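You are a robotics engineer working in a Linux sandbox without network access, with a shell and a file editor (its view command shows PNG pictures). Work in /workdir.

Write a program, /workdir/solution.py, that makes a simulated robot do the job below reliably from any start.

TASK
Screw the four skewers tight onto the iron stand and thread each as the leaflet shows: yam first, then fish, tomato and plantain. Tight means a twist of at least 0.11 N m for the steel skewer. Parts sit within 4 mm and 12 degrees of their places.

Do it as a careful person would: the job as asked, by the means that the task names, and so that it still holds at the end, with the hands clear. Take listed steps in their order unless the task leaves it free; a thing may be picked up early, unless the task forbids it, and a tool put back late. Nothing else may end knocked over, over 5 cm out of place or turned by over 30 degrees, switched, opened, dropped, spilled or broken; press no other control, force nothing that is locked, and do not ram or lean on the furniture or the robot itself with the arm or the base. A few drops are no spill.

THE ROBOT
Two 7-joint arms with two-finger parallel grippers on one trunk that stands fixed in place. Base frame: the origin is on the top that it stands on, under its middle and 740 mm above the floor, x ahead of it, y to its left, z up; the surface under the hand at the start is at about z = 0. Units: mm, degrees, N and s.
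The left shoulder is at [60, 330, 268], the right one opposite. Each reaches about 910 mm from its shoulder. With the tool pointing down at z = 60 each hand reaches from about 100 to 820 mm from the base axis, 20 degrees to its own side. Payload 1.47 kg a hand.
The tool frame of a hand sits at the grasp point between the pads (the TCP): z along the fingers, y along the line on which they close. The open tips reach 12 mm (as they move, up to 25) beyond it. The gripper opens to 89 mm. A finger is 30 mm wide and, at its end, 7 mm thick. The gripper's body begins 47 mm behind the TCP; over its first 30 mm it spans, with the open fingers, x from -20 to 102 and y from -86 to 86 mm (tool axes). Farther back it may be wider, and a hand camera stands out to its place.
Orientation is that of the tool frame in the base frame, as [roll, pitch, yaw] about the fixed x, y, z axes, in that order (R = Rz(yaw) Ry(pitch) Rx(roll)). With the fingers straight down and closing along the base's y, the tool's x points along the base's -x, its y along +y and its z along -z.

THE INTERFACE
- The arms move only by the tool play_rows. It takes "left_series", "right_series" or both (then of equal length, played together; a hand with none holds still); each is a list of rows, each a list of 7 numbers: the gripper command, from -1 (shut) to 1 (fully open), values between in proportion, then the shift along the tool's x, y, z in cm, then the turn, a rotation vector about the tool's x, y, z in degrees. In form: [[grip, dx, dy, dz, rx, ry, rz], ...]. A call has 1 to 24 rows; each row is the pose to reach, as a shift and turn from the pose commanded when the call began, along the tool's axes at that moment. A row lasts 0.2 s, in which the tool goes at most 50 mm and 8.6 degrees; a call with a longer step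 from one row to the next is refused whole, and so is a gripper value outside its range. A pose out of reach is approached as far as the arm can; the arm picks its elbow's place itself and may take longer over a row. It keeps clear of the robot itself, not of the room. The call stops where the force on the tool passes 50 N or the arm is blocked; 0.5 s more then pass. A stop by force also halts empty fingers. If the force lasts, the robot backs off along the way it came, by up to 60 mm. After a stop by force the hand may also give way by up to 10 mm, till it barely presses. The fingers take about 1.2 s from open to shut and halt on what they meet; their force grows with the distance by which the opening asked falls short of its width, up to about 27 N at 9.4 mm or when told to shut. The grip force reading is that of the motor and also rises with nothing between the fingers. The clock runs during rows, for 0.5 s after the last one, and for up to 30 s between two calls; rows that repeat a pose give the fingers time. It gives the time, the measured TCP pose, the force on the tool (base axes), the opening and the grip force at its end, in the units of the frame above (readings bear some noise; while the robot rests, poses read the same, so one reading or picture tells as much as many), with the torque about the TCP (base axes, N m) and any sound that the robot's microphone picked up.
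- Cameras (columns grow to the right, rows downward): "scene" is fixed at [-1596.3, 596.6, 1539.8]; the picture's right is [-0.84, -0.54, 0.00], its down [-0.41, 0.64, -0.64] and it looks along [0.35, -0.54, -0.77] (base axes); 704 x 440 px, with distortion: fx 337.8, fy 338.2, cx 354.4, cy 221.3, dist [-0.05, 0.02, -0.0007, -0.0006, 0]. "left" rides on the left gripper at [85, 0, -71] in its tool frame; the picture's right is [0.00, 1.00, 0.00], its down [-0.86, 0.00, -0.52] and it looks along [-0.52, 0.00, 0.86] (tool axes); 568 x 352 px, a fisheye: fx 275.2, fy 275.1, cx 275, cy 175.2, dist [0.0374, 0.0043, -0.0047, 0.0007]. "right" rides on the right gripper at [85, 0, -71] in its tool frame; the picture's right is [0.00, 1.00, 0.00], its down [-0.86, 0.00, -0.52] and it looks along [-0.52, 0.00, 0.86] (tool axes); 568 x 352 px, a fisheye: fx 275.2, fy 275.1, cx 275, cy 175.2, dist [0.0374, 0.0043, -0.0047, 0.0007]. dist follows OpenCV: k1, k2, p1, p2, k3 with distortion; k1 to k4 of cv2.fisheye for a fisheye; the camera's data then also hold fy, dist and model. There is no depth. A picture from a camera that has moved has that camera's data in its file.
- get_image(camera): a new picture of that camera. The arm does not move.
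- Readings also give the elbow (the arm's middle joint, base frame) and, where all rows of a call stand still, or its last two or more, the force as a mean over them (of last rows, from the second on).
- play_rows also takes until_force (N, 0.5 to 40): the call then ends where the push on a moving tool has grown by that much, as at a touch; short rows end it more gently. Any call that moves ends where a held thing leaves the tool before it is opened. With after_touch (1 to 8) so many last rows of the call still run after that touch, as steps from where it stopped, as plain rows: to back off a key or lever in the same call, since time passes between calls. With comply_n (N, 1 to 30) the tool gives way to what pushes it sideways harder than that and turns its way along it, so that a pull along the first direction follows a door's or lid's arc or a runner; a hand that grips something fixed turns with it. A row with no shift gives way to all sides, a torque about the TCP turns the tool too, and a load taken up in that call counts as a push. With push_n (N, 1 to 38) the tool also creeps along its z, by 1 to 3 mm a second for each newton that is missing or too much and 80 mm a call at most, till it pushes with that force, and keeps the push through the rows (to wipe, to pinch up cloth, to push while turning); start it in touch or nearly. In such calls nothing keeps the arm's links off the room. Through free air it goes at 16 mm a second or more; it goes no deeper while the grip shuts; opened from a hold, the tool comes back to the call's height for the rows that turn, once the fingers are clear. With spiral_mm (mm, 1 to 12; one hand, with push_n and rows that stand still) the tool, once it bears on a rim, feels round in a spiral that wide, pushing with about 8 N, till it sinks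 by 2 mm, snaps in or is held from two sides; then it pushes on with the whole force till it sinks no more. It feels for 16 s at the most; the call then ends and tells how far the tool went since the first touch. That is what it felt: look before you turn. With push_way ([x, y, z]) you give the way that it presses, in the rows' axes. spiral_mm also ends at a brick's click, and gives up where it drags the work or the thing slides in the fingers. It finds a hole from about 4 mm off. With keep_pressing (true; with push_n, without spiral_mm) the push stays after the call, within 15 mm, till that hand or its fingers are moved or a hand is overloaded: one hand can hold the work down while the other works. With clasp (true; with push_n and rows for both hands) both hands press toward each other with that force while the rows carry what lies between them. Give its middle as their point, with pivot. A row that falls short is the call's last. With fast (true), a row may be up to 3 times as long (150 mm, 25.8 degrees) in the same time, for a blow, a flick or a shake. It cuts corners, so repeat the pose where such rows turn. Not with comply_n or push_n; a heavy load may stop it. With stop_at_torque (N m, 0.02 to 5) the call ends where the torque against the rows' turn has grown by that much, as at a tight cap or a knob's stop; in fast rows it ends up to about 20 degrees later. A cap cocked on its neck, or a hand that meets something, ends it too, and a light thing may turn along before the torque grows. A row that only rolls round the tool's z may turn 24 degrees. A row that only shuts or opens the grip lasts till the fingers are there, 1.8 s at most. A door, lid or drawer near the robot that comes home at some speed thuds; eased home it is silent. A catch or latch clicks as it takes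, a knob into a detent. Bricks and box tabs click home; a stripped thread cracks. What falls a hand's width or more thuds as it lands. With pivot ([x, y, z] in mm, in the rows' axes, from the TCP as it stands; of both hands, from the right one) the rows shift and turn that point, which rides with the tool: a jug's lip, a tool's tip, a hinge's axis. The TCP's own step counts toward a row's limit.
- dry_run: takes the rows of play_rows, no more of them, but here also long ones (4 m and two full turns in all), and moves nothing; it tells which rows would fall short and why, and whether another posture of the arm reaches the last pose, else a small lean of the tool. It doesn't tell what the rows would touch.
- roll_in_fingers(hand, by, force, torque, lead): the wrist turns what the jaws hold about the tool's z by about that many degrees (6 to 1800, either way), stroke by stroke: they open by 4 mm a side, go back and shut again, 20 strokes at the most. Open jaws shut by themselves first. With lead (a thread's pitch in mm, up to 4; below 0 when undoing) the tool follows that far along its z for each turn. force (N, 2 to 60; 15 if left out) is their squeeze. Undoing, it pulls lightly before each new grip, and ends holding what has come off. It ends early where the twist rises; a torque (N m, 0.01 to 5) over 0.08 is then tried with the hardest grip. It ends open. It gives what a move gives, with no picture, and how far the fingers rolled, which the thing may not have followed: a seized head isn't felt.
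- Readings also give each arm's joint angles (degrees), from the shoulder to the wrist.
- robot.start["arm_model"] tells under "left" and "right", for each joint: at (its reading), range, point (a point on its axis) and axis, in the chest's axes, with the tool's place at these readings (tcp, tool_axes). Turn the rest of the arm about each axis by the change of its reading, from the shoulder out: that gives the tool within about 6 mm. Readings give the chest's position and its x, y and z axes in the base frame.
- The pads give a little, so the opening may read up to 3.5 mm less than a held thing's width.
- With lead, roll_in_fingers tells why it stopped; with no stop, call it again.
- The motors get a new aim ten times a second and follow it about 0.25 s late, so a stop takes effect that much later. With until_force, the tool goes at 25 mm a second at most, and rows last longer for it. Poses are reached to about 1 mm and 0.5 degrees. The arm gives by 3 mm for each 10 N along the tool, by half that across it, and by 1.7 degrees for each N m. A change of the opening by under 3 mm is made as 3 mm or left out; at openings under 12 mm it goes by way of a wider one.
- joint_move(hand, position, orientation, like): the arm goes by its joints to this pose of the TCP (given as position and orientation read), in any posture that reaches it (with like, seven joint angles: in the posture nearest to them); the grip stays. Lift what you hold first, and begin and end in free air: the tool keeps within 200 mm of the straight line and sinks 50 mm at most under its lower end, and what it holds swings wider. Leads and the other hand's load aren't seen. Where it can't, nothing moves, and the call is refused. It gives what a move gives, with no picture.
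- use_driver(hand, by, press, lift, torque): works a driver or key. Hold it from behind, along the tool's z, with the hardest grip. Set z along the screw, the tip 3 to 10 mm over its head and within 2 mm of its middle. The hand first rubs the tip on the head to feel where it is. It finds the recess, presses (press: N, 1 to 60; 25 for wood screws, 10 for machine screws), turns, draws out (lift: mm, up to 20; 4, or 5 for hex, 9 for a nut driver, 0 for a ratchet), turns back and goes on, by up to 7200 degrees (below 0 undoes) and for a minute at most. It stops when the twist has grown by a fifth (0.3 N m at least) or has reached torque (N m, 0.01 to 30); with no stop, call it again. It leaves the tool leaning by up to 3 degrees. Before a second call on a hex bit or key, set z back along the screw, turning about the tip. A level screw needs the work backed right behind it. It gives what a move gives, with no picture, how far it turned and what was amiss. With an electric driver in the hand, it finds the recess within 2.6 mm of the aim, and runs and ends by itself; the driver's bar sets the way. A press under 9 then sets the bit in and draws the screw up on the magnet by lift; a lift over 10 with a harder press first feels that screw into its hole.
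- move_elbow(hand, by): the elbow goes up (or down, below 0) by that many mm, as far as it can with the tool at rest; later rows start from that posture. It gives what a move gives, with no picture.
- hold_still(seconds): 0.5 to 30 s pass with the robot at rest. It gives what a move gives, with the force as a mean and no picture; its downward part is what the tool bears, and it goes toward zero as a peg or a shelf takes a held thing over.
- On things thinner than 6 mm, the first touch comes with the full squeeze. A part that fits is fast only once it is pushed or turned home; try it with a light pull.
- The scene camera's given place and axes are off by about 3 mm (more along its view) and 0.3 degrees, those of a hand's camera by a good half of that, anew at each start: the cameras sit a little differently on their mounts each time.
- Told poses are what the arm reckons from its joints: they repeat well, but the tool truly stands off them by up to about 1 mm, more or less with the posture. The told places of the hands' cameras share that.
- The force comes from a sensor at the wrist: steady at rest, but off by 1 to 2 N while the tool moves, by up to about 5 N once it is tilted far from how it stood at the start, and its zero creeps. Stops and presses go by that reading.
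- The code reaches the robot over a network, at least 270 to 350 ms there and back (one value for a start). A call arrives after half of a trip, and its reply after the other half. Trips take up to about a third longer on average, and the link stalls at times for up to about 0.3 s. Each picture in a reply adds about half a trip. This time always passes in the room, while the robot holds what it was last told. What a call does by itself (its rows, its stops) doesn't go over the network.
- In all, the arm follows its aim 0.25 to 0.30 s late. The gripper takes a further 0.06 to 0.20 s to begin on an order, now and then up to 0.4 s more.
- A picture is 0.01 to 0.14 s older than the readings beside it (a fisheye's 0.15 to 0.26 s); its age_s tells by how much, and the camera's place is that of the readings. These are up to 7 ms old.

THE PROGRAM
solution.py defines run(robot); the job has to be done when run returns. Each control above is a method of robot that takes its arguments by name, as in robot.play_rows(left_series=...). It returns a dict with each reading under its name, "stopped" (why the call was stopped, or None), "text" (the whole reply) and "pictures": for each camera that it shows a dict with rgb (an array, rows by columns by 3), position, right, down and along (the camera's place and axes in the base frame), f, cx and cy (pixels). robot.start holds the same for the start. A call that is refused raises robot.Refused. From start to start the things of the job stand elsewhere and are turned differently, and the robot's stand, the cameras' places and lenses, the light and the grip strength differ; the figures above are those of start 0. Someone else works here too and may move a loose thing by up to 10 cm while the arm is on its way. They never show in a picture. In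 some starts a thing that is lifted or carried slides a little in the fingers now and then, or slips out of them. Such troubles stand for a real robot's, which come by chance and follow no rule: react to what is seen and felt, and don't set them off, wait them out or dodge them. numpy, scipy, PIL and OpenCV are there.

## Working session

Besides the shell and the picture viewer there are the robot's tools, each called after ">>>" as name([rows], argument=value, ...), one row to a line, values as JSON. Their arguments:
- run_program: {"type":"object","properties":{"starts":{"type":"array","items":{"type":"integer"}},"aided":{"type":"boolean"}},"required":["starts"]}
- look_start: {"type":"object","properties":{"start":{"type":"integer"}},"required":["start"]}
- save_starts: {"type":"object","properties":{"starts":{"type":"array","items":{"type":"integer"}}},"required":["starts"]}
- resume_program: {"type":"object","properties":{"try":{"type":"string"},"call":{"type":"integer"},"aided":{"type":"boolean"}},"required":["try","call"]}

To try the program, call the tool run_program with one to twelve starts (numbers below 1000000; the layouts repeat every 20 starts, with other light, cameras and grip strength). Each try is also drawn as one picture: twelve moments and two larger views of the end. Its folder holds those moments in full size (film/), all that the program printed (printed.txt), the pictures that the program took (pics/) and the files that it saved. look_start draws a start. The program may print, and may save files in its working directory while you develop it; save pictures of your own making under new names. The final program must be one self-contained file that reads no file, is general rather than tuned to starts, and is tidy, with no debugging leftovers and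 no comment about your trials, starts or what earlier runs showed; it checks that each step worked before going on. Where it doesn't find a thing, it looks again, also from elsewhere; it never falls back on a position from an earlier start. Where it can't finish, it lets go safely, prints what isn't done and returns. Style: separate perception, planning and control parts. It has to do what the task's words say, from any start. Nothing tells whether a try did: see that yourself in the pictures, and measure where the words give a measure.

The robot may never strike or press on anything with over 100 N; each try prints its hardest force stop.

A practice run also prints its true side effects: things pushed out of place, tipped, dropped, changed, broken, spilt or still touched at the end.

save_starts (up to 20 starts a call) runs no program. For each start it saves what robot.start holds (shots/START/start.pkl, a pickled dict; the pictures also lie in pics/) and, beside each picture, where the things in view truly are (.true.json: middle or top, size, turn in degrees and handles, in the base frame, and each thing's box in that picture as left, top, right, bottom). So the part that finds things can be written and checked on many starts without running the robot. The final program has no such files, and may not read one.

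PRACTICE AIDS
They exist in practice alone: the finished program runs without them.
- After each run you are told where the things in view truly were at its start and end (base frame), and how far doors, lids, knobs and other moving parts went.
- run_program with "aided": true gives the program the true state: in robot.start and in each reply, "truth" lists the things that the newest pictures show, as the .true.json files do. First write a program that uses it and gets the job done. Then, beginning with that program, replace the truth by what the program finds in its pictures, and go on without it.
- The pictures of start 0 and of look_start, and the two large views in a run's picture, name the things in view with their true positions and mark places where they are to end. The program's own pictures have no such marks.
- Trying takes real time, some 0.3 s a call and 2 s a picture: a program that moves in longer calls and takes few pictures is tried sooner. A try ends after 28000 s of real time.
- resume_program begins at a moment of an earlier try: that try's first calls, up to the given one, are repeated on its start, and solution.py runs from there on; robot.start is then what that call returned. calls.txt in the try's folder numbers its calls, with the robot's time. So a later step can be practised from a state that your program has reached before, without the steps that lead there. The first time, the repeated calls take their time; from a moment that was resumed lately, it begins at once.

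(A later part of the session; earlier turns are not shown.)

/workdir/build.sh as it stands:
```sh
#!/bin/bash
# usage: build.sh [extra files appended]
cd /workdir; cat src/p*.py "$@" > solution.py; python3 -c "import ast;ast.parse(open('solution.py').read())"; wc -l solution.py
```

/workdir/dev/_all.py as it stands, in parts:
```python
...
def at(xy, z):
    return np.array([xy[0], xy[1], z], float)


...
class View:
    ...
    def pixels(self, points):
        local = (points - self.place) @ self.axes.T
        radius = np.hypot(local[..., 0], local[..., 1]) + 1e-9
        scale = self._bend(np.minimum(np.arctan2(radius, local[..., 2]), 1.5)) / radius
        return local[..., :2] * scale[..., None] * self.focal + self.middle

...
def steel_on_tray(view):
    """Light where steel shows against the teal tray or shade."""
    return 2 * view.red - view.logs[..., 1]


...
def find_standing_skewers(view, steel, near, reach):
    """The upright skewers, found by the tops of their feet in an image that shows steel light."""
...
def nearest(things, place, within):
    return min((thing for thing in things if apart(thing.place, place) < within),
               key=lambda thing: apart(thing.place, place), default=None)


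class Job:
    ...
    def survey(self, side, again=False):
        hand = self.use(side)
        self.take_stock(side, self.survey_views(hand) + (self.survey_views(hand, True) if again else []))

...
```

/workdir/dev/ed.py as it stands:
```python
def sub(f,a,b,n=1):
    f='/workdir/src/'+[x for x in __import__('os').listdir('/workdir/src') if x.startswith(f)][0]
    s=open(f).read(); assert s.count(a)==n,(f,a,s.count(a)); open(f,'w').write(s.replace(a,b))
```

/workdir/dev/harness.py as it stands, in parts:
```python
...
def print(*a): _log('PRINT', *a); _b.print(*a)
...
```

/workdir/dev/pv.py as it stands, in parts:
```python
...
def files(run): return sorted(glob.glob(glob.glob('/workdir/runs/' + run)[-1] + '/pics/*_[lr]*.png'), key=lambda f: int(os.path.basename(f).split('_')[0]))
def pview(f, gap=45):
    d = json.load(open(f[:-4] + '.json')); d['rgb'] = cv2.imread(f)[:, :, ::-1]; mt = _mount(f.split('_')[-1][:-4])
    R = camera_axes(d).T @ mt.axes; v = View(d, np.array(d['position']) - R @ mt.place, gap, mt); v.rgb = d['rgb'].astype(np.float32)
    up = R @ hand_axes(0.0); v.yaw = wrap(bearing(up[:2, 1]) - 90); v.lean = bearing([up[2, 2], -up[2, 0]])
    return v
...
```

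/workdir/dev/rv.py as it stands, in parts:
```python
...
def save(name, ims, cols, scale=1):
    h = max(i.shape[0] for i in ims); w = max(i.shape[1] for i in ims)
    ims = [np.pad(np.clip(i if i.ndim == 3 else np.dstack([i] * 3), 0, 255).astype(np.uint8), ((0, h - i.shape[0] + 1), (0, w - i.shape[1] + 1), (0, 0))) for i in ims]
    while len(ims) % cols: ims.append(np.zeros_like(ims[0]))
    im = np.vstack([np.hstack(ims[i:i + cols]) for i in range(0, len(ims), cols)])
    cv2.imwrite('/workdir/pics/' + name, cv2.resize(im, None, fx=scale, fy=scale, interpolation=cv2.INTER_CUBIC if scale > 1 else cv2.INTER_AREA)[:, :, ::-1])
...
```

>>> run_program(starts=[612,613,614,615,616,617,618,619,620,621,622,623])

```text
start 612: the program ran to its end; ended at 1665 s after 907 calls; force stops 0; side effects: none; picture: runs/074_start612/film.png
truly, at the start (base frame, mm): iron skewer stand middle [265.0, -154.0, 13.0], turned -94.0 degrees; yam chunk middle [203.0, 201.0, 15.0], turned -90.0 degrees; fish chunk middle [198.0, -312.0, 15.0], turned -90.0 degrees; cherry tomato middle [198.0, -378.0, 17.0], turned -90.0 degrees; plantain chunk middle [267.0, 201.0, 14.0], turned -90.0 degrees; yam chunk middle [203.0, 143.0, 15.0], turned -90.0 degrees; fish chunk middle [256.0, -312.0, 15.0], turned -90.0 degrees; cherry tomato middle [256.0, -378.0, 17.0], turned -90.0 degrees; plantain chunk middle [267.0, 143.0, 14.0], turned -90.0 degrees; yam chunk middle [202.0, 85.0, 15.0], turned -90.0 degrees; fish chunk middle [314.0, -312.0, 15.0], turned -90.0 degrees; cherry tomato middle [314.0, -378.0, 17.0], turned -90.0 degrees; plantain chunk middle [266.0, 85.0, 14.0], turned -90.0 degrees; yam chunk middle [202.0, 27.0, 15.0], turned -90.0 degrees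; fish chunk middle [372.0, -312.0, 15.0], turned -90.0 degrees; cherry tomato middle [372.0, -378.0, 17.0], turned -90.0 degrees
truly, at the end (base frame, mm): iron skewer stand middle [265.0, -154.0, 13.0], turned -94.0 degrees; yam chunk middle [306.0, -118.0, 43.0], turned -94.0 degrees; fish chunk middle [306.0, -118.0, 65.0], turned 90.0 degrees; cherry tomato middle [307.0, -117.0, 88.0], turned -93.0 degrees; plantain chunk middle [306.0, -118.0, 110.0], turned -101.0 degrees; yam chunk middle [229.0, -112.0, 43.0], turned -89.0 degrees; fish chunk middle [229.0, -113.0, 65.0], turned 87.0 degrees; cherry tomato middle [229.0, -112.0, 88.0], turned -94.0 degrees; plantain chunk middle [228.0, -112.0, 110.0], turned -95.0 degrees; plantain chunk middle [301.0, -196.0, 110.0], turned -94.0 degrees; yam chunk middle [223.0, -190.0, 43.0], turned -93.0 degrees; fish chunk middle [223.0, -190.0, 65.0], turned -93.0 degrees; cherry tomato middle [223.0, -189.0, 88.0], turned -94.0 degrees; plantain chunk middle [223.0, -190.0, 110.0], turned -100.0 degrees; steel skewer middle [306.0, -118.0, 78.0], turned -90.0 degrees; steel skewer middle [229.0, -112.0, 78.0], turned -90.0 degrees
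A part is no longer where it was seen; looking for it again.
A part is no longer where it was seen; looking for it again.
A part is no longer where it was seen; looking for it again.
A part is no longer where it was seen; looking for it again.
A part is no longer where it was seen; looking for it again.
A part is no longer where it was seen; looking for it again.
A part is no longer where it was seen; looking for it again.
A part is no longer where it was seen; looking for it again.
A part is no longer where it was seen; looking for it again.
A part is no longer where it was seen; looking for it again.
Setback: no skewer stays where it was seen.
Done. The skewers took 0.25, 0.24, 0.21, 0.26 N m.

start 613: the program ran to its end; ended at 1512 s after 841 calls; force stops 0; side effects: none; picture: runs/074_start613/film.png
truly, at the start (base frame, mm): iron skewer stand middle [363.0, -196.0, 13.0], turned 8.0 degrees; yam chunk middle [260.0, 150.0, 15.0], turned -89.0 degrees; fish chunk middle [251.0, -362.0, 15.0], turned -91.0 degrees; cherry tomato middle [250.0, -428.0, 17.0], turned -91.0 degrees; plantain chunk middle [324.0, 150.0, 14.0], turned -89.0 degrees; yam chunk middle [260.0, 92.0, 15.0], turned -89.0 degrees; fish chunk middle [309.0, -363.0, 15.0], turned -91.0 degrees; cherry tomato middle [308.0, -429.0, 17.0], turned -91.0 degrees; plantain chunk middle [324.0, 92.0, 14.0], turned -89.0 degrees; yam chunk middle [261.0, 34.0, 15.0], turned -89.0 degrees; fish chunk middle [367.0, -364.0, 15.0], turned -91.0 degrees; cherry tomato middle [366.0, -430.0, 17.0], turned -91.0 degrees; plantain chunk middle [325.0, 34.0, 14.0], turned -89.0 degrees; yam chunk middle [262.0, -24.0, 15.0], turned -89.0 degrees; fish chunk middle [425.0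, -365.0, 15.0], turned -91.0 degrees; cherry tomato middle [424.0, -431.0, 17.0], turned -91.0 degrees
truly, at the end (base frame, mm): iron skewer stand middle [363.0, -196.0, 13.0], turned 8.0 degrees; yam chunk middle [395.0, -153.0, 43.0], turned -84.0 degrees; fish chunk middle [395.0, -152.0, 65.0], turned -81.0 degrees; cherry tomato middle [395.0, -152.0, 88.0], turned -84.0 degrees; plantain chunk middle [396.0, -153.0, 110.0], turned -82.0 degrees; yam chunk middle [319.0, -163.0, 43.0], turned -83.0 degrees; fish chunk middle [319.0, -162.0, 65.0], turned -84.0 degrees; cherry tomato middle [319.0, -163.0, 88.0], turned -84.0 degrees; plantain chunk middle [319.0, -163.0, 110.0], turned -81.0 degrees; yam chunk middle [406.0, -229.0, 43.0], turned -88.0 degrees; fish chunk middle [406.0, -229.0, 65.0], turned -87.0 degrees; cherry tomato middle [406.0, -230.0, 88.0], turned -85.0 degrees; plantain chunk middle [406.0, -230.0, 110.0], turned -84.0 degrees; yam chunk middle [330.0, -240.0, 43.0], turned -82.0 degrees; fish chunk middle [330.0, -239.0, 65.0], turned -83.0 degrees; cherry tomato middle [329.0, -240.0, 88.0], turned -84.0 degrees
Done. The skewers took 0.15, 0.17, 0.20, 0.18 N m.

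start 614: the program ran to its end; ended at 1159 s after 645 calls; force stops 0; side effects: none; picture: runs/074_start614/film.png
truly, at the start (base frame, mm): iron skewer stand middle [361.0, -190.0, 13.0], turned -94.0 degrees; yam chunk middle [250.0, 146.0, 15.0], turned -86.0 degrees; fish chunk middle [247.0, -363.0, 15.0], turned -94.0 degrees; cherry tomato middle [242.0, -429.0, 17.0], turned -94.0 degrees; plantain chunk middle [313.0, 150.0, 14.0], turned -86.0 degrees; yam chunk middle [253.0, 88.0, 15.0], turned -86.0 degrees; fish chunk middle [305.0, -368.0, 15.0], turned -94.0 degrees; cherry tomato middle [300.0, -433.0, 17.0], turned -94.0 degrees; plantain chunk middle [317.0, 92.0, 14.0], turned -86.0 degrees; yam chunk middle [257.0, 30.0, 15.0], turned -86.0 degrees; fish chunk middle [363.0, -372.0, 15.0], turned -94.0 degrees; cherry tomato middle [358.0, -438.0, 17.0], turned -94.0 degrees; plantain chunk middle [321.0, 34.0, 14.0], turned -86.0 degrees; yam chunk middle [261.0, -28.0, 15.0], turned -86.0 degrees; fish chunk middle [420.0, -376.0, 15.0], turned -94.0 degrees; cherry tomato middle [415.0, -442.0, 17.0], turned -94.0 degrees
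truly, at the end (base frame, mm): iron skewer stand middle [361.0, -190.0, 13.0], turned -94.0 degrees; yam chunk middle [403.0, -155.0, 43.0], turned -93.0 degrees; fish chunk middle [402.0, -154.0, 65.0], turned -95.0 degrees; cherry tomato middle [403.0, -154.0, 88.0], turned -99.0 degrees; plantain chunk middle [325.0, -148.0, 110.0], turned -90.0 degrees; yam chunk middle [325.0, -149.0, 43.0], turned -96.0 degrees; fish chunk middle [325.0, -149.0, 65.0], turned -96.0 degrees; cherry tomato middle [325.0, -148.0, 88.0], turned -99.0 degrees; plantain chunk middle [397.0, -232.0, 110.0], turned -90.0 degrees; yam chunk middle [398.0, -232.0, 43.0], turned -97.0 degrees; fish chunk middle [397.0, -232.0, 65.0], turned -97.0 degrees; plantain chunk middle [320.0, -226.0, 110.0], turned -90.0 degrees; yam chunk middle [320.0, -226.0, 43.0], turned -88.0 degrees; fish chunk middle [319.0, -226.0, 65.0], turned -97.0 degrees; cherry tomato middle [320.0, -226.0, 88.0], turned -99.0 degrees; plantain chunk middle [404.0, -155.0, 110.0], turned -60.0 degrees
Done. The skewers took 0.26, 0.25, 0.21, 0.26 N m.

start 615: the program ran to its end; ended at 1182 s after 633 calls; force stops 0; side effects: none; picture: runs/074_start615/film.png
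truly, at the start (base frame, mm): iron skewer stand middle [326.0, -195.0, 13.0], turned -85.0 degrees; yam chunk middle [259.0, 152.0, 15.0], turned -90.0 degrees; fish chunk middle [248.0, -362.0, 15.0], turned -90.0 degrees; cherry tomato middle [248.0, -428.0, 17.0], turned -90.0 degrees; plantain chunk middle [323.0, 152.0, 14.0], turned -90.0 degrees; yam chunk middle [259.0, 94.0, 15.0], turned -90.0 degrees; fish chunk middle [306.0, -362.0, 15.0], turned -90.0 degrees; cherry tomato middle [306.0, -428.0, 17.0], turned -90.0 degrees; plantain chunk middle [323.0, 94.0, 14.0], turned -90.0 degrees; yam chunk middle [259.0, 36.0, 15.0], turned -90.0 degrees; fish chunk middle [364.0, -362.0, 15.0], turned -90.0 degrees; cherry tomato middle [364.0, -428.0, 17.0], turned -90.0 degrees; plantain chunk middle [323.0, 36.0, 14.0], turned -90.0 degrees; yam chunk middle [259.0, -22.0, 15.0], turned -90.0 degrees; fish chunk middle [422.0, -362.0, 15.0], turned -90.0 degrees; cherry tomato middle [422.0, -428.0, 17.0], turned -90.0 degrees
truly, at the end (base frame, mm): iron skewer stand middle [326.0, -195.0, 13.0], turned -85.0 degrees; yam chunk middle [362.0, -153.0, 43.0], turned -85.0 degrees; fish chunk middle [361.0, -152.0, 65.0], turned -85.0 degrees; cherry tomato middle [362.0, -152.0, 88.0], turned -86.0 degrees; plantain chunk middle [362.0, -153.0, 110.0], turned -84.0 degrees; yam chunk middle [284.0, -160.0, 43.0], turned -84.0 degrees; fish chunk middle [284.0, -160.0, 65.0], turned -84.0 degrees; cherry tomato middle [284.0, -160.0, 88.0], turned -85.0 degrees; plantain chunk middle [284.0, -160.0, 110.0], turned -84.0 degrees; yam chunk middle [369.0, -229.0, 43.0], turned -85.0 degrees; plantain chunk middle [291.0, -238.0, 110.0], turned -85.0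 degrees; yam chunk middle [291.0, -238.0, 43.0], turned -84.0 degrees; fish chunk middle [291.0, -238.0, 65.0], turned -84.0 degrees; cherry tomato middle [291.0, -238.0, 88.0], turned -85.0 degrees; plantain chunk middle [368.0, -230.0, 110.0], turned -22.0 degrees; steel skewer middle [362.0, -152.0, 78.0], turned -89.0 degrees
Done. The skewers took 0.26, 0.27, 0.27, 0.25 N m.

start 616: the program ran to its end; ended at 1177 s after 667 calls; force stops 0; side effects: none; picture: runs/074_start616/film.png
truly, at the start (base frame, mm): iron skewer stand middle [304.0, -191.0, 13.0], turned -82.0 degrees; yam chunk middle [259.0, 152.0, 15.0], turned -90.0 degrees; fish chunk middle [248.0, -362.0, 15.0], turned -90.0 degrees; cherry tomato middle [248.0, -428.0, 17.0], turned -90.0 degrees; plantain chunk middle [323.0, 152.0, 14.0], turned -90.0 degrees; yam chunk middle [259.0, 94.0, 15.0], turned -90.0 degrees; fish chunk middle [306.0, -362.0, 15.0], turned -90.0 degrees; cherry tomato middle [306.0, -428.0, 17.0], turned -90.0 degrees; plantain chunk middle [323.0, 94.0, 14.0], turned -90.0 degrees; yam chunk middle [259.0, 36.0, 15.0], turned -90.0 degrees; fish chunk middle [364.0, -362.0, 15.0], turned -90.0 degrees; cherry tomato middle [364.0, -428.0, 17.0], turned -90.0 degrees; plantain chunk middle [323.0, 36.0, 14.0], turned -90.0 degrees; yam chunk middle [259.0, -22.0, 15.0], turned -90.0 degrees; fish chunk middle [422.0, -362.0, 15.0], turned -90.0 degrees; cherry tomato middle [422.0, -428.0, 17.0], turned -90.0 degrees
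truly, at the end (base frame, mm): iron skewer stand middle [304.0, -191.0, 13.0], turned -82.0 degrees; yam chunk middle [338.0, -147.0, 43.0], turned -81.0 degrees; fish chunk middle [337.0, -146.0, 65.0], turned -81.0 degrees; cherry tomato middle [338.0, -146.0, 88.0], turned -81.0 degrees; plantain chunk middle [261.0, -158.0, 110.0], turned -79.0 degrees; yam chunk middle [260.0, -157.0, 43.0], turned -82.0 degrees; fish chunk middle [261.0, -157.0, 65.0], turned -81.0 degrees; cherry tomato middle [261.0, -158.0, 88.0], turned -82.0 degrees; plantain chunk middle [349.0, -223.0, 110.0], turned -81.0 degrees; yam chunk middle [349.0, -223.0, 43.0], turned -80.0 degrees; fish chunk middle [349.0, -223.0, 65.0], turned -77.0 degrees; plantain chunk middle [272.0, -234.0, 110.0], turned -73.0 degrees; yam chunk middle [271.0, -235.0, 43.0], turned -76.0 degrees; fish chunk middle [272.0, -235.0, 65.0], turned -83.0 degrees; cherry tomato middle [272.0, -235.0, 88.0], turned -82.0 degrees; plantain chunk middle [338.0, -146.0, 110.0], turned -68.0 degrees
Done. The skewers took 0.26, 0.28, 0.26, 0.24 N m.

start 617: the program ran to its end; ended at 1402 s after 796 calls; force stops 0; side effects: none; picture: runs/074_start617/film.png
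truly, at the start (base frame, mm): iron skewer stand middle [349.0, -187.0, 13.0], turned 4.0 degrees; yam chunk middle [251.0, 153.0, 15.0], turned -88.0 degrees; fish chunk middle [243.0, -364.0, 15.0], turned -90.0 degrees; cherry tomato middle [243.0, -430.0, 17.0], turned -90.0 degrees; plantain chunk middle [315.0, 155.0, 14.0], turned -88.0 degrees; yam chunk middle [253.0, 95.0, 15.0], turned -88.0 degrees; fish chunk middle [301.0, -364.0, 15.0], turned -90.0 degrees; cherry tomato middle [301.0, -430.0, 17.0], turned -90.0 degrees; plantain chunk middle [317.0, 97.0, 14.0], turned -88.0 degrees; yam chunk middle [256.0, 37.0, 15.0], turned -88.0 degrees; fish chunk middle [359.0, -364.0, 15.0], turned -90.0 degrees; cherry tomato middle [359.0, -430.0, 17.0], turned -90.0 degrees; plantain chunk middle [329.0, 39.0, 14.0], turned -33.0 degrees; yam chunk middle [258.0, -21.0, 15.0], turned -88.0 degrees; fish chunk middle [417.0, -363.0, 15.0], turned -90.0 degrees; cherry tomato middle [417.0, -429.0, 17.0], turned -90.0 degrees
truly, at the end (base frame, mm): iron skewer stand middle [348.0, -186.0, 13.0], turned 3.0 degrees; yam chunk middle [307.0, -150.0, 43.0], turned -87.0 degrees; fish chunk middle [384.0, -145.0, 65.0], turned -86.0 degrees; cherry tomato middle [384.0, -145.0, 88.0], turned -86.0 degrees; plantain chunk middle [384.0, -145.0, 110.0], turned -84.0 degrees; yam chunk middle [384.0, -145.0, 43.0], turned -88.0 degrees; fish chunk middle [306.0, -150.0, 65.0], turned -86.0 degrees; cherry tomato middle [306.0, -149.0, 88.0], turned -86.0 degrees; plantain chunk middle [307.0, -150.0, 110.0], turned -83.0 degrees; yam chunk middle [389.0, -223.0, 43.0], turned -91.0 degrees; fish chunk middle [389.0, -223.0, 65.0], turned -90.0 degrees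; cherry tomato middle [388.0, -223.0, 88.0], turned -87.0 degrees; plantain chunk middle [311.0, -227.0, 110.0], turned -30.0 degrees; yam chunk middle [311.0, -228.0, 43.0], turned -86.0 degrees; fish chunk middle [312.0, -228.0, 65.0], turned -88.0 degrees; cherry tomato middle [311.0, -227.0, 88.0], turned -87.0 degrees
Done. The skewers took 0.24, 0.23, 0.19, 0.20 N m.

start 618: the program ran to its end; ended at 1401 s after 798 calls; force stops 0; side effects: none; picture: runs/074_start618/film.png
truly, at the start (base frame, mm): iron skewer stand middle [316.0, -180.0, 13.0], turned -92.0 degrees; yam chunk middle [259.0, 152.0, 15.0], turned -90.0 degrees; fish chunk middle [248.0, -362.0, 15.0], turned -90.0 degrees; cherry tomato middle [248.0, -428.0, 17.0], turned -90.0 degrees; plantain chunk middle [323.0, 152.0, 14.0], turned -90.0 degrees; yam chunk middle [259.0, 94.0, 15.0], turned -90.0 degrees; fish chunk middle [306.0, -362.0, 15.0], turned -90.0 degrees; cherry tomato middle [306.0, -428.0, 17.0], turned -90.0 degrees; plantain chunk middle [323.0, 94.0, 14.0], turned -90.0 degrees; yam chunk middle [259.0, 36.0, 15.0], turned -90.0 degrees; fish chunk middle [364.0, -362.0, 15.0], turned -90.0 degrees; cherry tomato middle [364.0, -428.0, 17.0], turned -90.0 degrees; plantain chunk middle [323.0, 36.0, 14.0], turned -90.0 degrees; yam chunk middle [259.0, -22.0, 15.0], turned -90.0 degrees; fish chunk middle [422.0, -362.0, 15.0], turned -90.0 degrees; cherry tomato middle [422.0, -428.0, 17.0], turned -90.0 degrees
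truly, at the end (base frame, mm): iron skewer stand middle [315.0, -179.0, 13.0], turned -92.0 degrees; yam chunk middle [278.0, -139.0, 43.0], turned -92.0 degrees; fish chunk middle [356.0, -142.0, 65.0], turned -94.0 degrees; cherry tomato middle [356.0, -142.0, 88.0], turned -92.0 degrees; plantain chunk middle [278.0, -139.0, 110.0], turned -92.0 degrees; yam chunk middle [353.0, -221.0, 43.0], turned -93.0 degrees; fish chunk middle [278.0, -139.0, 65.0], turned -95.0 degrees; cherry tomato middle [278.0, -139.0, 88.0], turned -93.0 degrees; plantain chunk middle [354.0, -220.0, 110.0], turned -91.0 degrees; yam chunk middle [275.0, -217.0, 43.0], turned -93.0 degrees; plantain chunk middle [275.0, -217.0, 110.0], turned -92.0 degrees; yam chunk middle [355.0, -141.0, 43.0], turned -92.0 degrees; fish chunk middle [275.0, -218.0, 65.0], turned -93.0 degrees; cherry tomato middle [275.0, -217.0, 88.0], turned -92.0 degrees; plantain chunk middle [356.0, -142.0, 110.0], turned -84.0 degrees; steel skewer middle [356.0, -142.0, 78.0], turned -90.0 degrees
Setback: the fingers closed on no plantain.
Done. The skewers took 0.20, 0.21, 0.23, 0.19 N m.

start 619: the program ran to its end; ended at 1237 s after 671 calls; force stops 0; side effects: none; picture: runs/074_start619/film.png
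truly, at the start (base frame, mm): iron skewer stand middle [306.0, -198.0, 13.0], turned -97.0 degrees; yam chunk middle [259.0, 152.0, 15.0], turned -90.0 degrees; fish chunk middle [248.0, -362.0, 15.0], turned -90.0 degrees; cherry tomato middle [248.0, -428.0, 17.0], turned -90.0 degrees; plantain chunk middle [323.0, 152.0, 14.0], turned -90.0 degrees; yam chunk middle [259.0, 94.0, 15.0], turned -90.0 degrees; fish chunk middle [306.0, -362.0, 15.0], turned -90.0 degrees; cherry tomato middle [306.0, -428.0, 17.0], turned -90.0 degrees; plantain chunk middle [323.0, 94.0, 14.0], turned -90.0 degrees; yam chunk middle [259.0, 36.0, 15.0], turned -90.0 degrees; fish chunk middle [364.0, -362.0, 15.0], turned -90.0 degrees; cherry tomato middle [364.0, -428.0, 17.0], turned -90.0 degrees; plantain chunk middle [323.0, 36.0, 14.0], turned -90.0 degrees; yam chunk middle [259.0, -22.0, 15.0], turned -90.0 degrees; fish chunk middle [422.0, -362.0, 15.0], turned -90.0 degrees; cherry tomato middle [422.0, -428.0, 17.0], turned -90.0 degrees
truly, at the end (base frame, mm): iron skewer stand middle [306.0, -198.0, 13.0], turned -97.0 degrees; yam chunk middle [350.0, -164.0, 43.0], turned -96.0 degrees; fish chunk middle [350.0, -165.0, 65.0], turned -92.0 degrees; cherry tomato middle [350.0, -165.0, 88.0], turned -97.0 degrees; plantain chunk middle [350.0, -165.0, 110.0], turned -91.0 degrees; yam chunk middle [273.0, -155.0, 43.0], turned -98.0 degrees; fish chunk middle [273.0, -154.0, 65.0], turned -98.0 degrees; cherry tomato middle [273.0, -154.0, 88.0], turned -98.0 degrees; plantain chunk middle [272.0, -155.0, 110.0], turned -97.0 degrees; yam chunk middle [340.0, -242.0, 43.0], turned -97.0 degrees; fish chunk middle [340.0, -242.0, 65.0], turned -102.0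 degrees; plantain chunk middle [340.0, -242.0, 110.0], turned -97.0 degrees; yam chunk middle [263.0, -232.0, 43.0], turned -97.0 degrees; fish chunk middle [262.0, -232.0, 65.0], turned -90.0 degrees; cherry tomato middle [263.0, -231.0, 88.0], turned -98.0 degrees; plantain chunk middle [263.0, -232.0, 110.0], turned -97.0 degrees
Done. The skewers took 0.20, 0.20, 0.18, 0.21 N m.

start 620: the program ran to its end; ended at 1345 s after 722 calls; force stops 0; side effects: none; picture: runs/074_start620/film.png
truly, at the start (base frame, mm): iron skewer stand middle [247.0, -154.0, 13.0], turned -84.0 degrees; yam chunk middle [209.0, 202.0, 15.0], turned -90.0 degrees; fish chunk middle [198.0, -312.0, 15.0], turned -90.0 degrees; cherry tomato middle [198.0, -378.0, 17.0], turned -90.0 degrees; plantain chunk middle [273.0, 202.0, 14.0], turned -90.0 degrees; yam chunk middle [209.0, 144.0, 15.0], turned -90.0 degrees; fish chunk middle [256.0, -312.0, 15.0], turned -90.0 degrees; cherry tomato middle [256.0, -378.0, 17.0], turned -90.0 degrees; plantain chunk middle [273.0, 144.0, 14.0], turned -90.0 degrees; yam chunk middle [209.0, 86.0, 15.0], turned -90.0 degrees; fish chunk middle [314.0, -312.0, 15.0], turned -90.0 degrees; cherry tomato middle [314.0, -378.0, 17.0], turned -90.0 degrees; plantain chunk middle [273.0, 86.0, 14.0], turned -90.0 degrees; yam chunk middle [209.0, 28.0, 15.0], turned -90.0 degrees; fish chunk middle [372.0, -312.0, 15.0], turned -90.0 degrees; cherry tomato middle [372.0, -378.0, 17.0], turned -90.0 degrees
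truly, at the end (base frame, mm): iron skewer stand middle [247.0, -154.0, 13.0], turned -84.0 degrees; yam chunk middle [281.0, -111.0, 43.0], turned -82.0 degrees; fish chunk middle [281.0, -111.0, 65.0], turned -82.0 degrees; cherry tomato middle [282.0, -111.0, 88.0], turned -84.0 degrees; plantain chunk middle [204.0, -119.0, 110.0], turned -84.0 degrees; yam chunk middle [203.0, -119.0, 43.0], turned -86.0 degrees; fish chunk middle [204.0, -119.0, 65.0], turned -86.0 degrees; cherry tomato middle [204.0, -119.0, 88.0], turned -84.0 degrees; plantain chunk middle [289.0, -189.0, 110.0], turned -85.0 degrees; yam chunk middle [290.0, -189.0, 43.0], turned -83.0 degrees; fish chunk middle [290.0, -189.0, 65.0], turned -88.0 degrees; cherry tomato middle [290.0, -188.0, 88.0], turned -84.0 degrees; plantain chunk middle [212.0, -196.0, 110.0], turned -84.0 degrees; yam chunk middle [212.0, -197.0, 43.0], turned -79.0 degrees; fish chunk middle [212.0, -197.0, 65.0], turned -80.0 degrees; cherry tomato middle [213.0, -196.0, 88.0], turned -84.0 degrees
Done. The skewers took 0.18, 0.22, 0.20, 0.25 N m.

start 621: the program ran to its end; ended at 1295 s after 708 calls; force stops 0; side effects: none; picture: runs/074_start621/film.png
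truly, at the start (base frame, mm): iron skewer stand middle [351.0, -168.0, 13.0], turned -90.0 degrees; yam chunk middle [259.0, 152.0, 15.0], turned -90.0 degrees; fish chunk middle [248.0, -362.0, 15.0], turned -90.0 degrees; cherry tomato middle [248.0, -428.0, 17.0], turned -90.0 degrees; plantain chunk middle [323.0, 152.0, 14.0], turned -90.0 degrees; yam chunk middle [259.0, 94.0, 15.0], turned -90.0 degrees; fish chunk middle [306.0, -362.0, 15.0], turned -90.0 degrees; cherry tomato middle [306.0, -428.0, 17.0], turned -90.0 degrees; plantain chunk middle [323.0, 94.0, 14.0], turned -90.0 degrees; yam chunk middle [259.0, 36.0, 15.0], turned -90.0 degrees; fish chunk middle [364.0, -362.0, 15.0], turned -90.0 degrees; cherry tomato middle [364.0, -428.0, 17.0], turned -90.0 degrees; plantain chunk middle [323.0, 36.0, 14.0], turned -90.0 degrees; yam chunk middle [259.0, -22.0, 15.0], turned -90.0 degrees; fish chunk middle [422.0, -362.0, 15.0], turned -90.0 degrees; cherry tomato middle [422.0, -428.0, 17.0], turned -90.0 degrees
truly, at the end (base frame, mm): iron skewer stand middle [351.0, -169.0, 13.0], turned -90.0 degrees; yam chunk middle [391.0, -130.0, 43.0], turned -90.0 degrees; fish chunk middle [391.0, -130.0, 65.0], turned -90.0 degrees; cherry tomato middle [390.0, -130.0, 88.0], turned -90.0 degrees; plantain chunk middle [312.0, -131.0, 110.0], turned -90.0 degrees; yam chunk middle [313.0, -130.0, 43.0], turned -84.0 degrees; fish chunk middle [312.0, -130.0, 65.0], turned -92.0 degrees; cherry tomato middle [312.0, -129.0, 88.0], turned -90.0 degrees; plantain chunk middle [390.0, -208.0, 110.0], turned -89.0 degrees; plantain chunk middle [312.0, -208.0, 110.0], turned -89.0 degrees; yam chunk middle [312.0, -208.0, 43.0], turned -90.0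 degrees; fish chunk middle [312.0, -208.0, 65.0], turned -87.0 degrees; cherry tomato middle [312.0, -208.0, 88.0], turned -88.0 degrees; plantain chunk middle [390.0, -131.0, 110.0], turned -45.0 degrees; steel skewer middle [390.0, -130.0, 78.0], turned -90.0 degrees; steel skewer middle [312.0, -130.0, 78.0], turned -90.0 degrees
Done. The skewers took 0.27, 0.32, 0.27, 0.29 N m.

start 622: the program ran to its end; ended at 1274 s after 674 calls; force stops 0; side effects: none; picture: runs/074_start622/film.png
truly, at the start (base frame, mm): iron skewer stand middle [306.0, -188.0, 13.0], turned -87.0 degrees; yam chunk middle [259.0, 152.0, 15.0], turned -90.0 degrees; fish chunk middle [246.0, -359.0, 15.0], turned -86.0 degrees; cherry tomato middle [251.0, -425.0, 17.0], turned -86.0 degrees; plantain chunk middle [323.0, 152.0, 14.0], turned -90.0 degrees; yam chunk middle [259.0, 94.0, 15.0], turned -90.0 degrees; fish chunk middle [304.0, -355.0, 15.0], turned -86.0 degrees; cherry tomato middle [309.0, -421.0, 17.0], turned -86.0 degrees; plantain chunk middle [323.0, 94.0, 14.0], turned -90.0 degrees; yam chunk middle [259.0, 36.0, 15.0], turned -90.0 degrees; fish chunk middle [362.0, -351.0, 15.0], turned -86.0 degrees; cherry tomato middle [367.0, -416.0, 17.0], turned -86.0 degrees; plantain chunk middle [341.0, 34.0, 14.0], turned 171.0 degrees; yam chunk middle [259.0, -22.0, 15.0], turned -90.0 degrees; fish chunk middle [420.0, -346.0, 15.0], turned -86.0 degrees; cherry tomato middle [425.0, -412.0, 17.0], turned -86.0 degrees
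truly, at the end (base frame, mm): iron skewer stand middle [306.0, -187.0, 13.0], turned -88.0 degrees; yam chunk middle [343.0, -147.0, 43.0], turned -87.0 degrees; fish chunk middle [343.0, -147.0, 65.0], turned -87.0 degrees; cherry tomato middle [343.0, -147.0, 88.0], turned -83.0 degrees; plantain chunk middle [343.0, -146.0, 110.0], turned -88.0 degrees; yam chunk middle [265.0, -151.0, 43.0], turned -88.0 degrees; fish chunk middle [265.0, -151.0, 65.0], turned -88.0 degrees; cherry tomato middle [265.0, -151.0, 88.0], turned -83.0 degrees; plantain chunk middle [265.0, -151.0, 110.0], turned -86.0 degrees; yam chunk middle [347.0, -226.0, 43.0], turned -87.0 degrees; fish chunk middle [347.0, -225.0, 65.0], turned -87.0 degrees; plantain chunk middle [269.0, -228.0, 110.0], turned 173.0 degrees; yam chunk middle [269.0, -228.0, 43.0], turned -87.0 degrees; fish chunk middle [269.0, -227.0, 65.0], turned -86.0 degrees; cherry tomato middle [268.0, -228.0, 88.0], turned -83.0 degrees; plantain chunk middle [347.0, -224.0, 110.0], turned -73.0 degrees
Done. The skewers took 0.22, 0.21, 0.27, 0.24 N m.

start 623: the program ran to its end; ended at 1531 s after 835 calls; force stops 0; side effects: none; picture: runs/074_start623/film.png
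truly, at the start (base frame, mm): iron skewer stand middle [302.0, -120.0, 13.0], turned -91.0 degrees; yam chunk middle [259.0, 202.0, 15.0], turned -90.0 degrees; fish chunk middle [252.0, -303.0, 15.0], turned -98.0 degrees; cherry tomato middle [243.0, -368.0, 17.0], turned -98.0 degrees; plantain chunk middle [323.0, 202.0, 14.0], turned -90.0 degrees; yam chunk middle [259.0, 144.0, 15.0], turned -90.0 degrees; fish chunk middle [310.0, -311.0, 15.0], turned -98.0 degrees; cherry tomato middle [301.0, -376.0, 17.0], turned -98.0 degrees; plantain chunk middle [323.0, 144.0, 14.0], turned -90.0 degrees; yam chunk middle [259.0, 86.0, 15.0], turned -90.0 degrees; fish chunk middle [367.0, -319.0, 15.0], turned -98.0 degrees; cherry tomato middle [358.0, -384.0, 17.0], turned -98.0 degrees; plantain chunk middle [323.0, 86.0, 14.0], turned -90.0 degrees; yam chunk middle [259.0, 28.0, 15.0], turned -90.0 degrees; fish chunk middle [425.0, -327.0, 15.0], turned -98.0 degrees; cherry tomato middle [416.0, -392.0, 17.0], turned -98.0 degrees
truly, at the end (base frame, mm): iron skewer stand middle [301.0, -119.0, 13.0], turned -91.0 degrees; fish chunk middle [341.0, -80.0, 65.0], turned -93.0 degrees; cherry tomato middle [341.0, -81.0, 88.0], turned -104.0 degrees; plantain chunk middle [263.0, -80.0, 110.0], turned -91.0 degrees; yam chunk middle [340.0, -159.0, 43.0], turned -92.0 degrees; fish chunk middle [263.0, -79.0, 65.0], turned -90.0 degrees; plantain chunk middle [339.0, -159.0, 110.0], turned -91.0 degrees; yam chunk middle [261.0, -158.0, 43.0], turned -90.0 degrees; fish chunk middle [340.0, -158.0, 65.0], turned -92.0 degrees; cherry tomato middle [339.0, -158.0, 88.0], turned -101.0 degrees; plantain chunk middle [262.0, -158.0, 110.0], turned -85.0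 degrees; yam chunk middle [342.0, -80.0, 43.0], turned -90.0 degrees; fish chunk middle [261.0, -156.0, 65.0], turned -92.0 degrees; cherry tomato middle [262.0, -157.0, 88.0], turned -101.0 degrees; plantain chunk middle [341.0, -80.0, 110.0], turned 135.0 degrees; steel skewer middle [263.0, -79.0, 78.0], turned -90.0 degrees
Setback: the left hand stopped in row 3 (left hand): the held thing left the tool; the commanded pose is now the measured one.
A skewer has fallen over; standing it up again.
Done. The skewers took 0.19, 0.24, 0.20, 0.20 N m.
```

```bash
cd /workdir/dev; python3 pv.py 074_start612 0 520 | awk '{printf "%s ", $0; if(NR%4==0) print ""}' | sed 's/\.png//g; s/\. */ /g; s/_left/L/g; s/_right/R/g; s/  */ /g' | cut -c1-200
```

```text
000L [423 186 271 ] 0 0 000R [ 373 -124 342 ] 0 0 004R [ 329 -392 240 ] -90 0 006R [ 330 -272 240 ] -90 0 
009R [ 330 -112 240 ] -90 0 011R [ 261 -155 220 ] -90 0 014R [ 261 -154 130 ] -174 0 016R [ 261 -155 131 ] -90 0 
019R [ 262 -154 130 ] 0 0 024L [330 159 240 ] 90 0 027L [331 29 240 ] 90 0 029L [ 261 -153 220 ] 90 0 
032L [ 260 -153 130 ] 175 0 034L [ 261 -153 130 ] 90 0 037L [ 262 -155 130 ] 0 0 044R [ 330 -392 240 ] -90 0 
046R [ 330 -273 240 ] -90 0 049R [ 330 -112 240 ] -90 0 051R [ 300 -483 240 ] -52 0 055R [ 281 -352 240 ] -25 0 
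057R [ 281 -222 240 ] 0 0 060R [ 361 -302 240 ] -14 0 064L [330 159 240 ] 90 0 067L [330 29 240 ] 90 0 
069L [451 308 240 ] 17 0 072L [271 248 240 ] 0 0 074L [270 118 240 ] 0 0 076L [271 -12 240 ] 0 0 
079L [360 58 240 ] 0 0 082L [ 265 -156 192 ] 18 0 084L [ 265 -155 192 ] 90 0 088L [330 25 175 ] 90 0 
095L [331 25 95 ] 90 0 099L [ 223 -191 181 ] 90 0 161L [ 266 -156 193 ] 18 0 163L [ 265 -155 192 ] 90 0 
166L [ 495 -157 175 ] 90 0 170L [330 159 240 ] 90 0 172L [330 29 240 ] 90 0 175L [ 494 -157 175 ] 90 0 
178L [330 159 240 ] 90 0 181L [330 29 241 ] 90 0 184L [ 494 -157 175 ] 90 0 187L [330 159 240 ] 90 0 
189L [330 29 240 ] 90 0 193L [ 495 -157 176 ] 90 0 196L [330 159 241 ] 90 0 198L [330 29 241 ] 90 0 
201L [ 494 -158 175 ] 90 0 205L [330 159 241 ] 90 0 207L [330 29 240 ] 90 0 210L [ 495 -157 175 ] 90 0 
214L [330 159 240 ] 90 0 216L [330 30 240 ] 90 0 220L [ 494 -157 175 ] 90 0 223L [330 159 240 ] 90 0 
226L [331 29 240 ] 90 0 229L [ 495 -157 176 ] 90 0 232L [331 159 240 ] 90 0 234L [331 29 241 ] 90 0 
237L [ 494 -157 176 ] 90 0 241L [330 159 241 ] 90 0 243L [330 29 240 ] 90 0 247L [ 494 -157 176 ] 90 0 
250L [330 159 241 ] 90 0 253L [330 29 240 ] 90 0 256R [ 329 -393 240 ] -90 0 258R [ 329 -273 240 ] -90 0 
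260R [ 329 -113 240 ] -90 0 265L [330 159 241 ] 90 0 267L [331 29 240 ] 90 0 269L [ 265 -156 193 ] 18 0 
271L [ 265 -155 192 ] 90 0 274L [331 83 176 ] 90 0 281L [331 83 95 ] 90 0 284L [ 301 -197 181 ] 90 0 
347L [ 265 -156 192 ] 18 0 349L [ 265 -155 193 ] 90 0 352L [331 141 176 ] 90 0 358L [330 142 96 ] 90 0 
361L [ 229 -114 181 ] 90 0 430L [ 265 -156 192 ] 18 0 432L [ 265 -155 192 ] 90 0 435L [331 199 175 ] 90 0 
442L [331 200 96 ] 90 0 445L [ 307 -119 181 ] 90 0 496L [ 265 -156 193 ] 18 0 498L [ 265 -155 193 ] 90 0 
502L [202 27 96 ] 93 0 507L [202 27 32 ] 90 0 510L [ 223 -192 192 ] 86 0 516L [ 223 -191 192 ] 86 0 
518L [ 223 -123 192 ] 90 0 
```

```bash
cd /workdir/dev; cat > q.py <<'EOF'
from pv import *
ims=[]
for f in files('074_start612'):
    n = int(os.path.basename(f).split('_')[0])
    if not 0 < n < 170: continue
    v = pview(f, 89 if n < 160 else 28)
    P = find_standing_skewers(v, steel_on_tray(v), np.array([494., -157.]), 12)
    if P or n == 166:
        print(os.path.basename(f), v.tcp.round(), [(p.place.round().tolist(), round(p.quality, 2)) for p in P])
        im = v.rgb.copy(); c = v.pixels(at((494, -157), 20.)).astype(int)
        cv2.circle(im, tuple(c.tolist()), 25, (255, 0, 255), 1); ims.append(im)
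save('a.png', ims[:4], 2)
EOF
python3 q.py
```

```text
009_right.png [ 330. -112.  240.] [([491.0, -158.0], 0.58)]
049_right.png [ 330. -112.  240.] [([491.0, -157.0], 0.59)]
166_left.png [ 495. -157.  175.] []
```

View /workdir/pics/a.png

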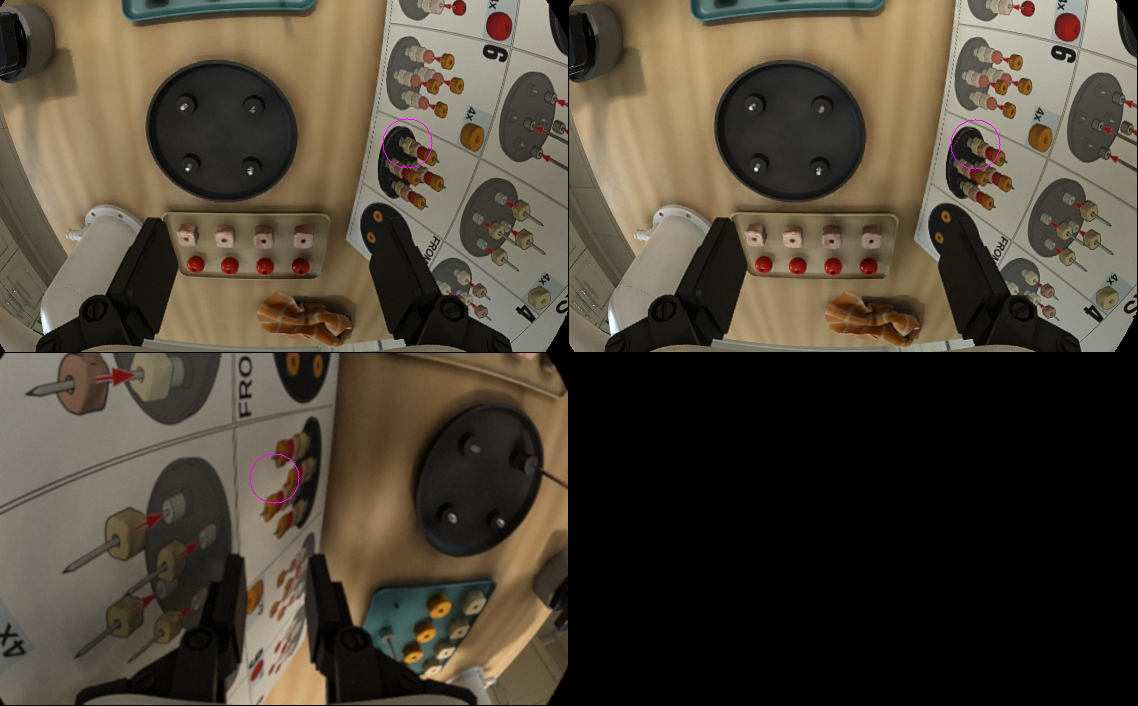

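```bash
cd /workdir; python3 - <<'EOF'
import re,glob,numpy as np
Q=[];C=[]
for f in sorted(glob.glob('runs/0[4-7]*/log.txt')):
    for l in open(f):
        if ' first_look ' in l or ' survey (' in l:
            S=[(float(a),float(b),float(q)) for a,b,q in re.findall(r'sk@\[ *(-?[\d.]+) +(-?[\d.]+) *\] q([\d.]+)',l)]
            P=[(float(a),float(b)) for a,b,q in re.findall(r'[a-z]{3}@\[ *(-?[\d.]+) +(-?[\d.]+) *\]/-?\d+ q([\d.]+)',l) if float(q)>1.25]
            for s in S: Q.append((s[2],min([np.hypot(s[0]-p[0],s[1]-p[1]) for p in P] or [999]),f[5:17],s[:2]))
        m=re.search(r'confirm \(left, sk@.* q([\d.]+)\) -> (\w+)',l)
        if m: C.append((float(m.group(1)),m.group(2)=='True'))
a=np.array([q[:2] for q in Q]); print(len(a),np.percentile(a[:,0],[0,1,5,25,50]),np.percentile(a[:,1],[50,90,99,100]))
print([q for q in Q if q[1]>80][:30])
C=np.array(C); print(len(C),np.percentile(C[C[:,1]>0,0],[0,1,5,25,50]),C[C[:,1]==0,0])
EOF
```

```text
601 [0.57 0.67 0.74 0.83 0.87] [63.80501548 65.10376333 77.25108413 77.64566955]
[]
286 [0.64   0.7385 0.8525 0.94   0.97  ] []
```

```bash
cd /workdir/dev; cat > /tmp/e.py <<'EOF'
import sys; sys.path.insert(0, '/workdir/dev')
from ed import sub
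sub('p3', 'PLAIN_PIECE = 1.25\n', 'PLAIN_PIECE, PLAIN_SKEWER = 1.25, 0.7\n')
sub('p6', '''        """The loose things that a view shows round a place. A faint piece counts only beside a plain one."""
''', '''        """The loose things that a view shows round a place. A faint one counts only beside a plain piece."""
''')
sub('p6', '''            found += find_standing_skewers(view, steel_on_tray(view), near, reach)
''', '''            found += [skewer for skewer in find_standing_skewers(view, steel_on_tray(view), near, reach)
                      if skewer.quality > PLAIN_SKEWER or nearest(plain, skewer.place, 80)]
''')
sub('p6', '''            self.not_confirmed.append(thing)
            self.survey(hand.side)
''', '''            self.not_confirmed.append(thing)
            self.loose.remove(thing)
            self.survey(hand.side)
''')
EOF
python3 /tmp/e.py; python3 pv.py 074_start613 0 460 | awk '{printf "%s ", $0; if(NR%4==0) print ""}' | sed 's/\.png//g; s/\. */ /g; s/_left/L/g; s/_right/R/g; s/  */ /g' | cut -c1-200 | tail -9;  python3 pv.py 074_start618 700 800 | awk '{printf "%s ", $0; if(NR%4==0) print ""}' | sed 's/\.png//g; s/\. */ /g; s/_left/L/g; s/_right/R/g; s/  */ /g' | cut -c1-200
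```

```text
000L [382 90 313 ] 0 0 000R [ 412 -216 271 ] 0 0 005R [ 330 -392 240 ] -90 0 008R [ 330 -272 240 ] -90 0 
010R [ 331 -112 240 ] -90 0 013R [ 360 -198 220 ] -90 0 015R [ 360 -197 130 ] -175 0 018R [ 361 -197 130 ] -90 0 
020R [ 362 -197 129 ] 0 0 026L [331 159 240 ] 90 0 028L [331 29 240 ] 90 0 031L [ 361 -196 220 ] 90 0 
033L [ 360 -196 130 ] 175 0 036L [ 362 -195 130 ] 90 0 038L [ 361 -197 129 ] 0 0 043L [ 364 -198 192 ] 18 0 
046L [ 364 -196 192 ] 90 0 049L [390 -24 175 ] 90 0 057L [390 -23 95 ] 90 0 061L [ 330 -241 181 ] 90 0 
170L [ 365 -197 192 ] 18 0 173L [ 364 -196 193 ] 90 0 176L [390 34 176 ] 90 0 184L [390 36 96 ] 90 0 
187L [ 408 -228 182 ] 90 0 292L [ 365 -197 193 ] 18 0 294L [ 365 -196 192 ] 90 0 297L [390 93 176 ] 90 0 
305L [389 93 95 ] 90 0 308L [ 321 -162 182 ] 90 0 389L [ 365 -196 193 ] 18 0 391L [ 365 -196 193 ] 90 0 
394L [390 152 176 ] 90 0 401L [388 151 96 ] 90 0 405L [ 398 -151 182 ] 90 0 
702R [ 362 -428 32 ] -90 0 705R [ 351 -220 192 ] -92 0 710R [ 351 -221 192 ] -92 0 713R [ 305 -429 95 ] -90 0 
719R [ 305 -428 32 ] -90 0 722R [ 276 -140 191 ] -92 0 726R [ 277 -140 129 ] -92 0 731R [ 276 -140 192 ] -92 0 
735R [ 247 -429 96 ] -90 0 741R [ 247 -428 32 ] -90 0 744R [ 355 -142 193 ] -92 0 749R [ 354 -143 193 ] -92 0 
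753L [ 316 -177 193 ] 18 0 755L [ 315 -177 193 ] 90 0 758L [324 39 96 ] 90 0 764L [321 39 32 ] 90 0 
767L [ 275 -214 193 ] 88 0 774L [ 275 -215 194 ] 88 0 777L [323 96 96 ] 90 0 783L [321 96 31 ] 90 0 
786L [ 353 -217 193 ] 88 0 792L [ 353 -217 194 ] 88 0 795L [323 155 96 ] 90 0 
```

```bash
cd /workdir; ./build.sh; awk 'length>120' solution.py; cp -r src dev/src_075; diff -r dev/src_074 src
```

```text
1870 solution.py
diff -r dev/src_074/p3_parts.py src/p3_parts.py
5c5
< PLAIN_PIECE = 1.25
---
> PLAIN_PIECE, PLAIN_SKEWER = 1.25, 0.7
diff -r dev/src_074/p6_job.py src/p6_job.py
101c101
<         """The loose things that a view shows round a place. A faint piece counts only beside a plain one."""
---
>         """The loose things that a view shows round a place. A faint one counts only beside a plain piece."""
106c106,107
<             found += find_standing_skewers(view, steel_on_tray(view), near, reach)
---
>             found += [skewer for skewer in find_standing_skewers(view, steel_on_tray(view), near, reach)
>                       if skewer.quality > PLAIN_SKEWER or nearest(plain, skewer.place, 80)]
218a220
>             self.loose.remove(thing)
```

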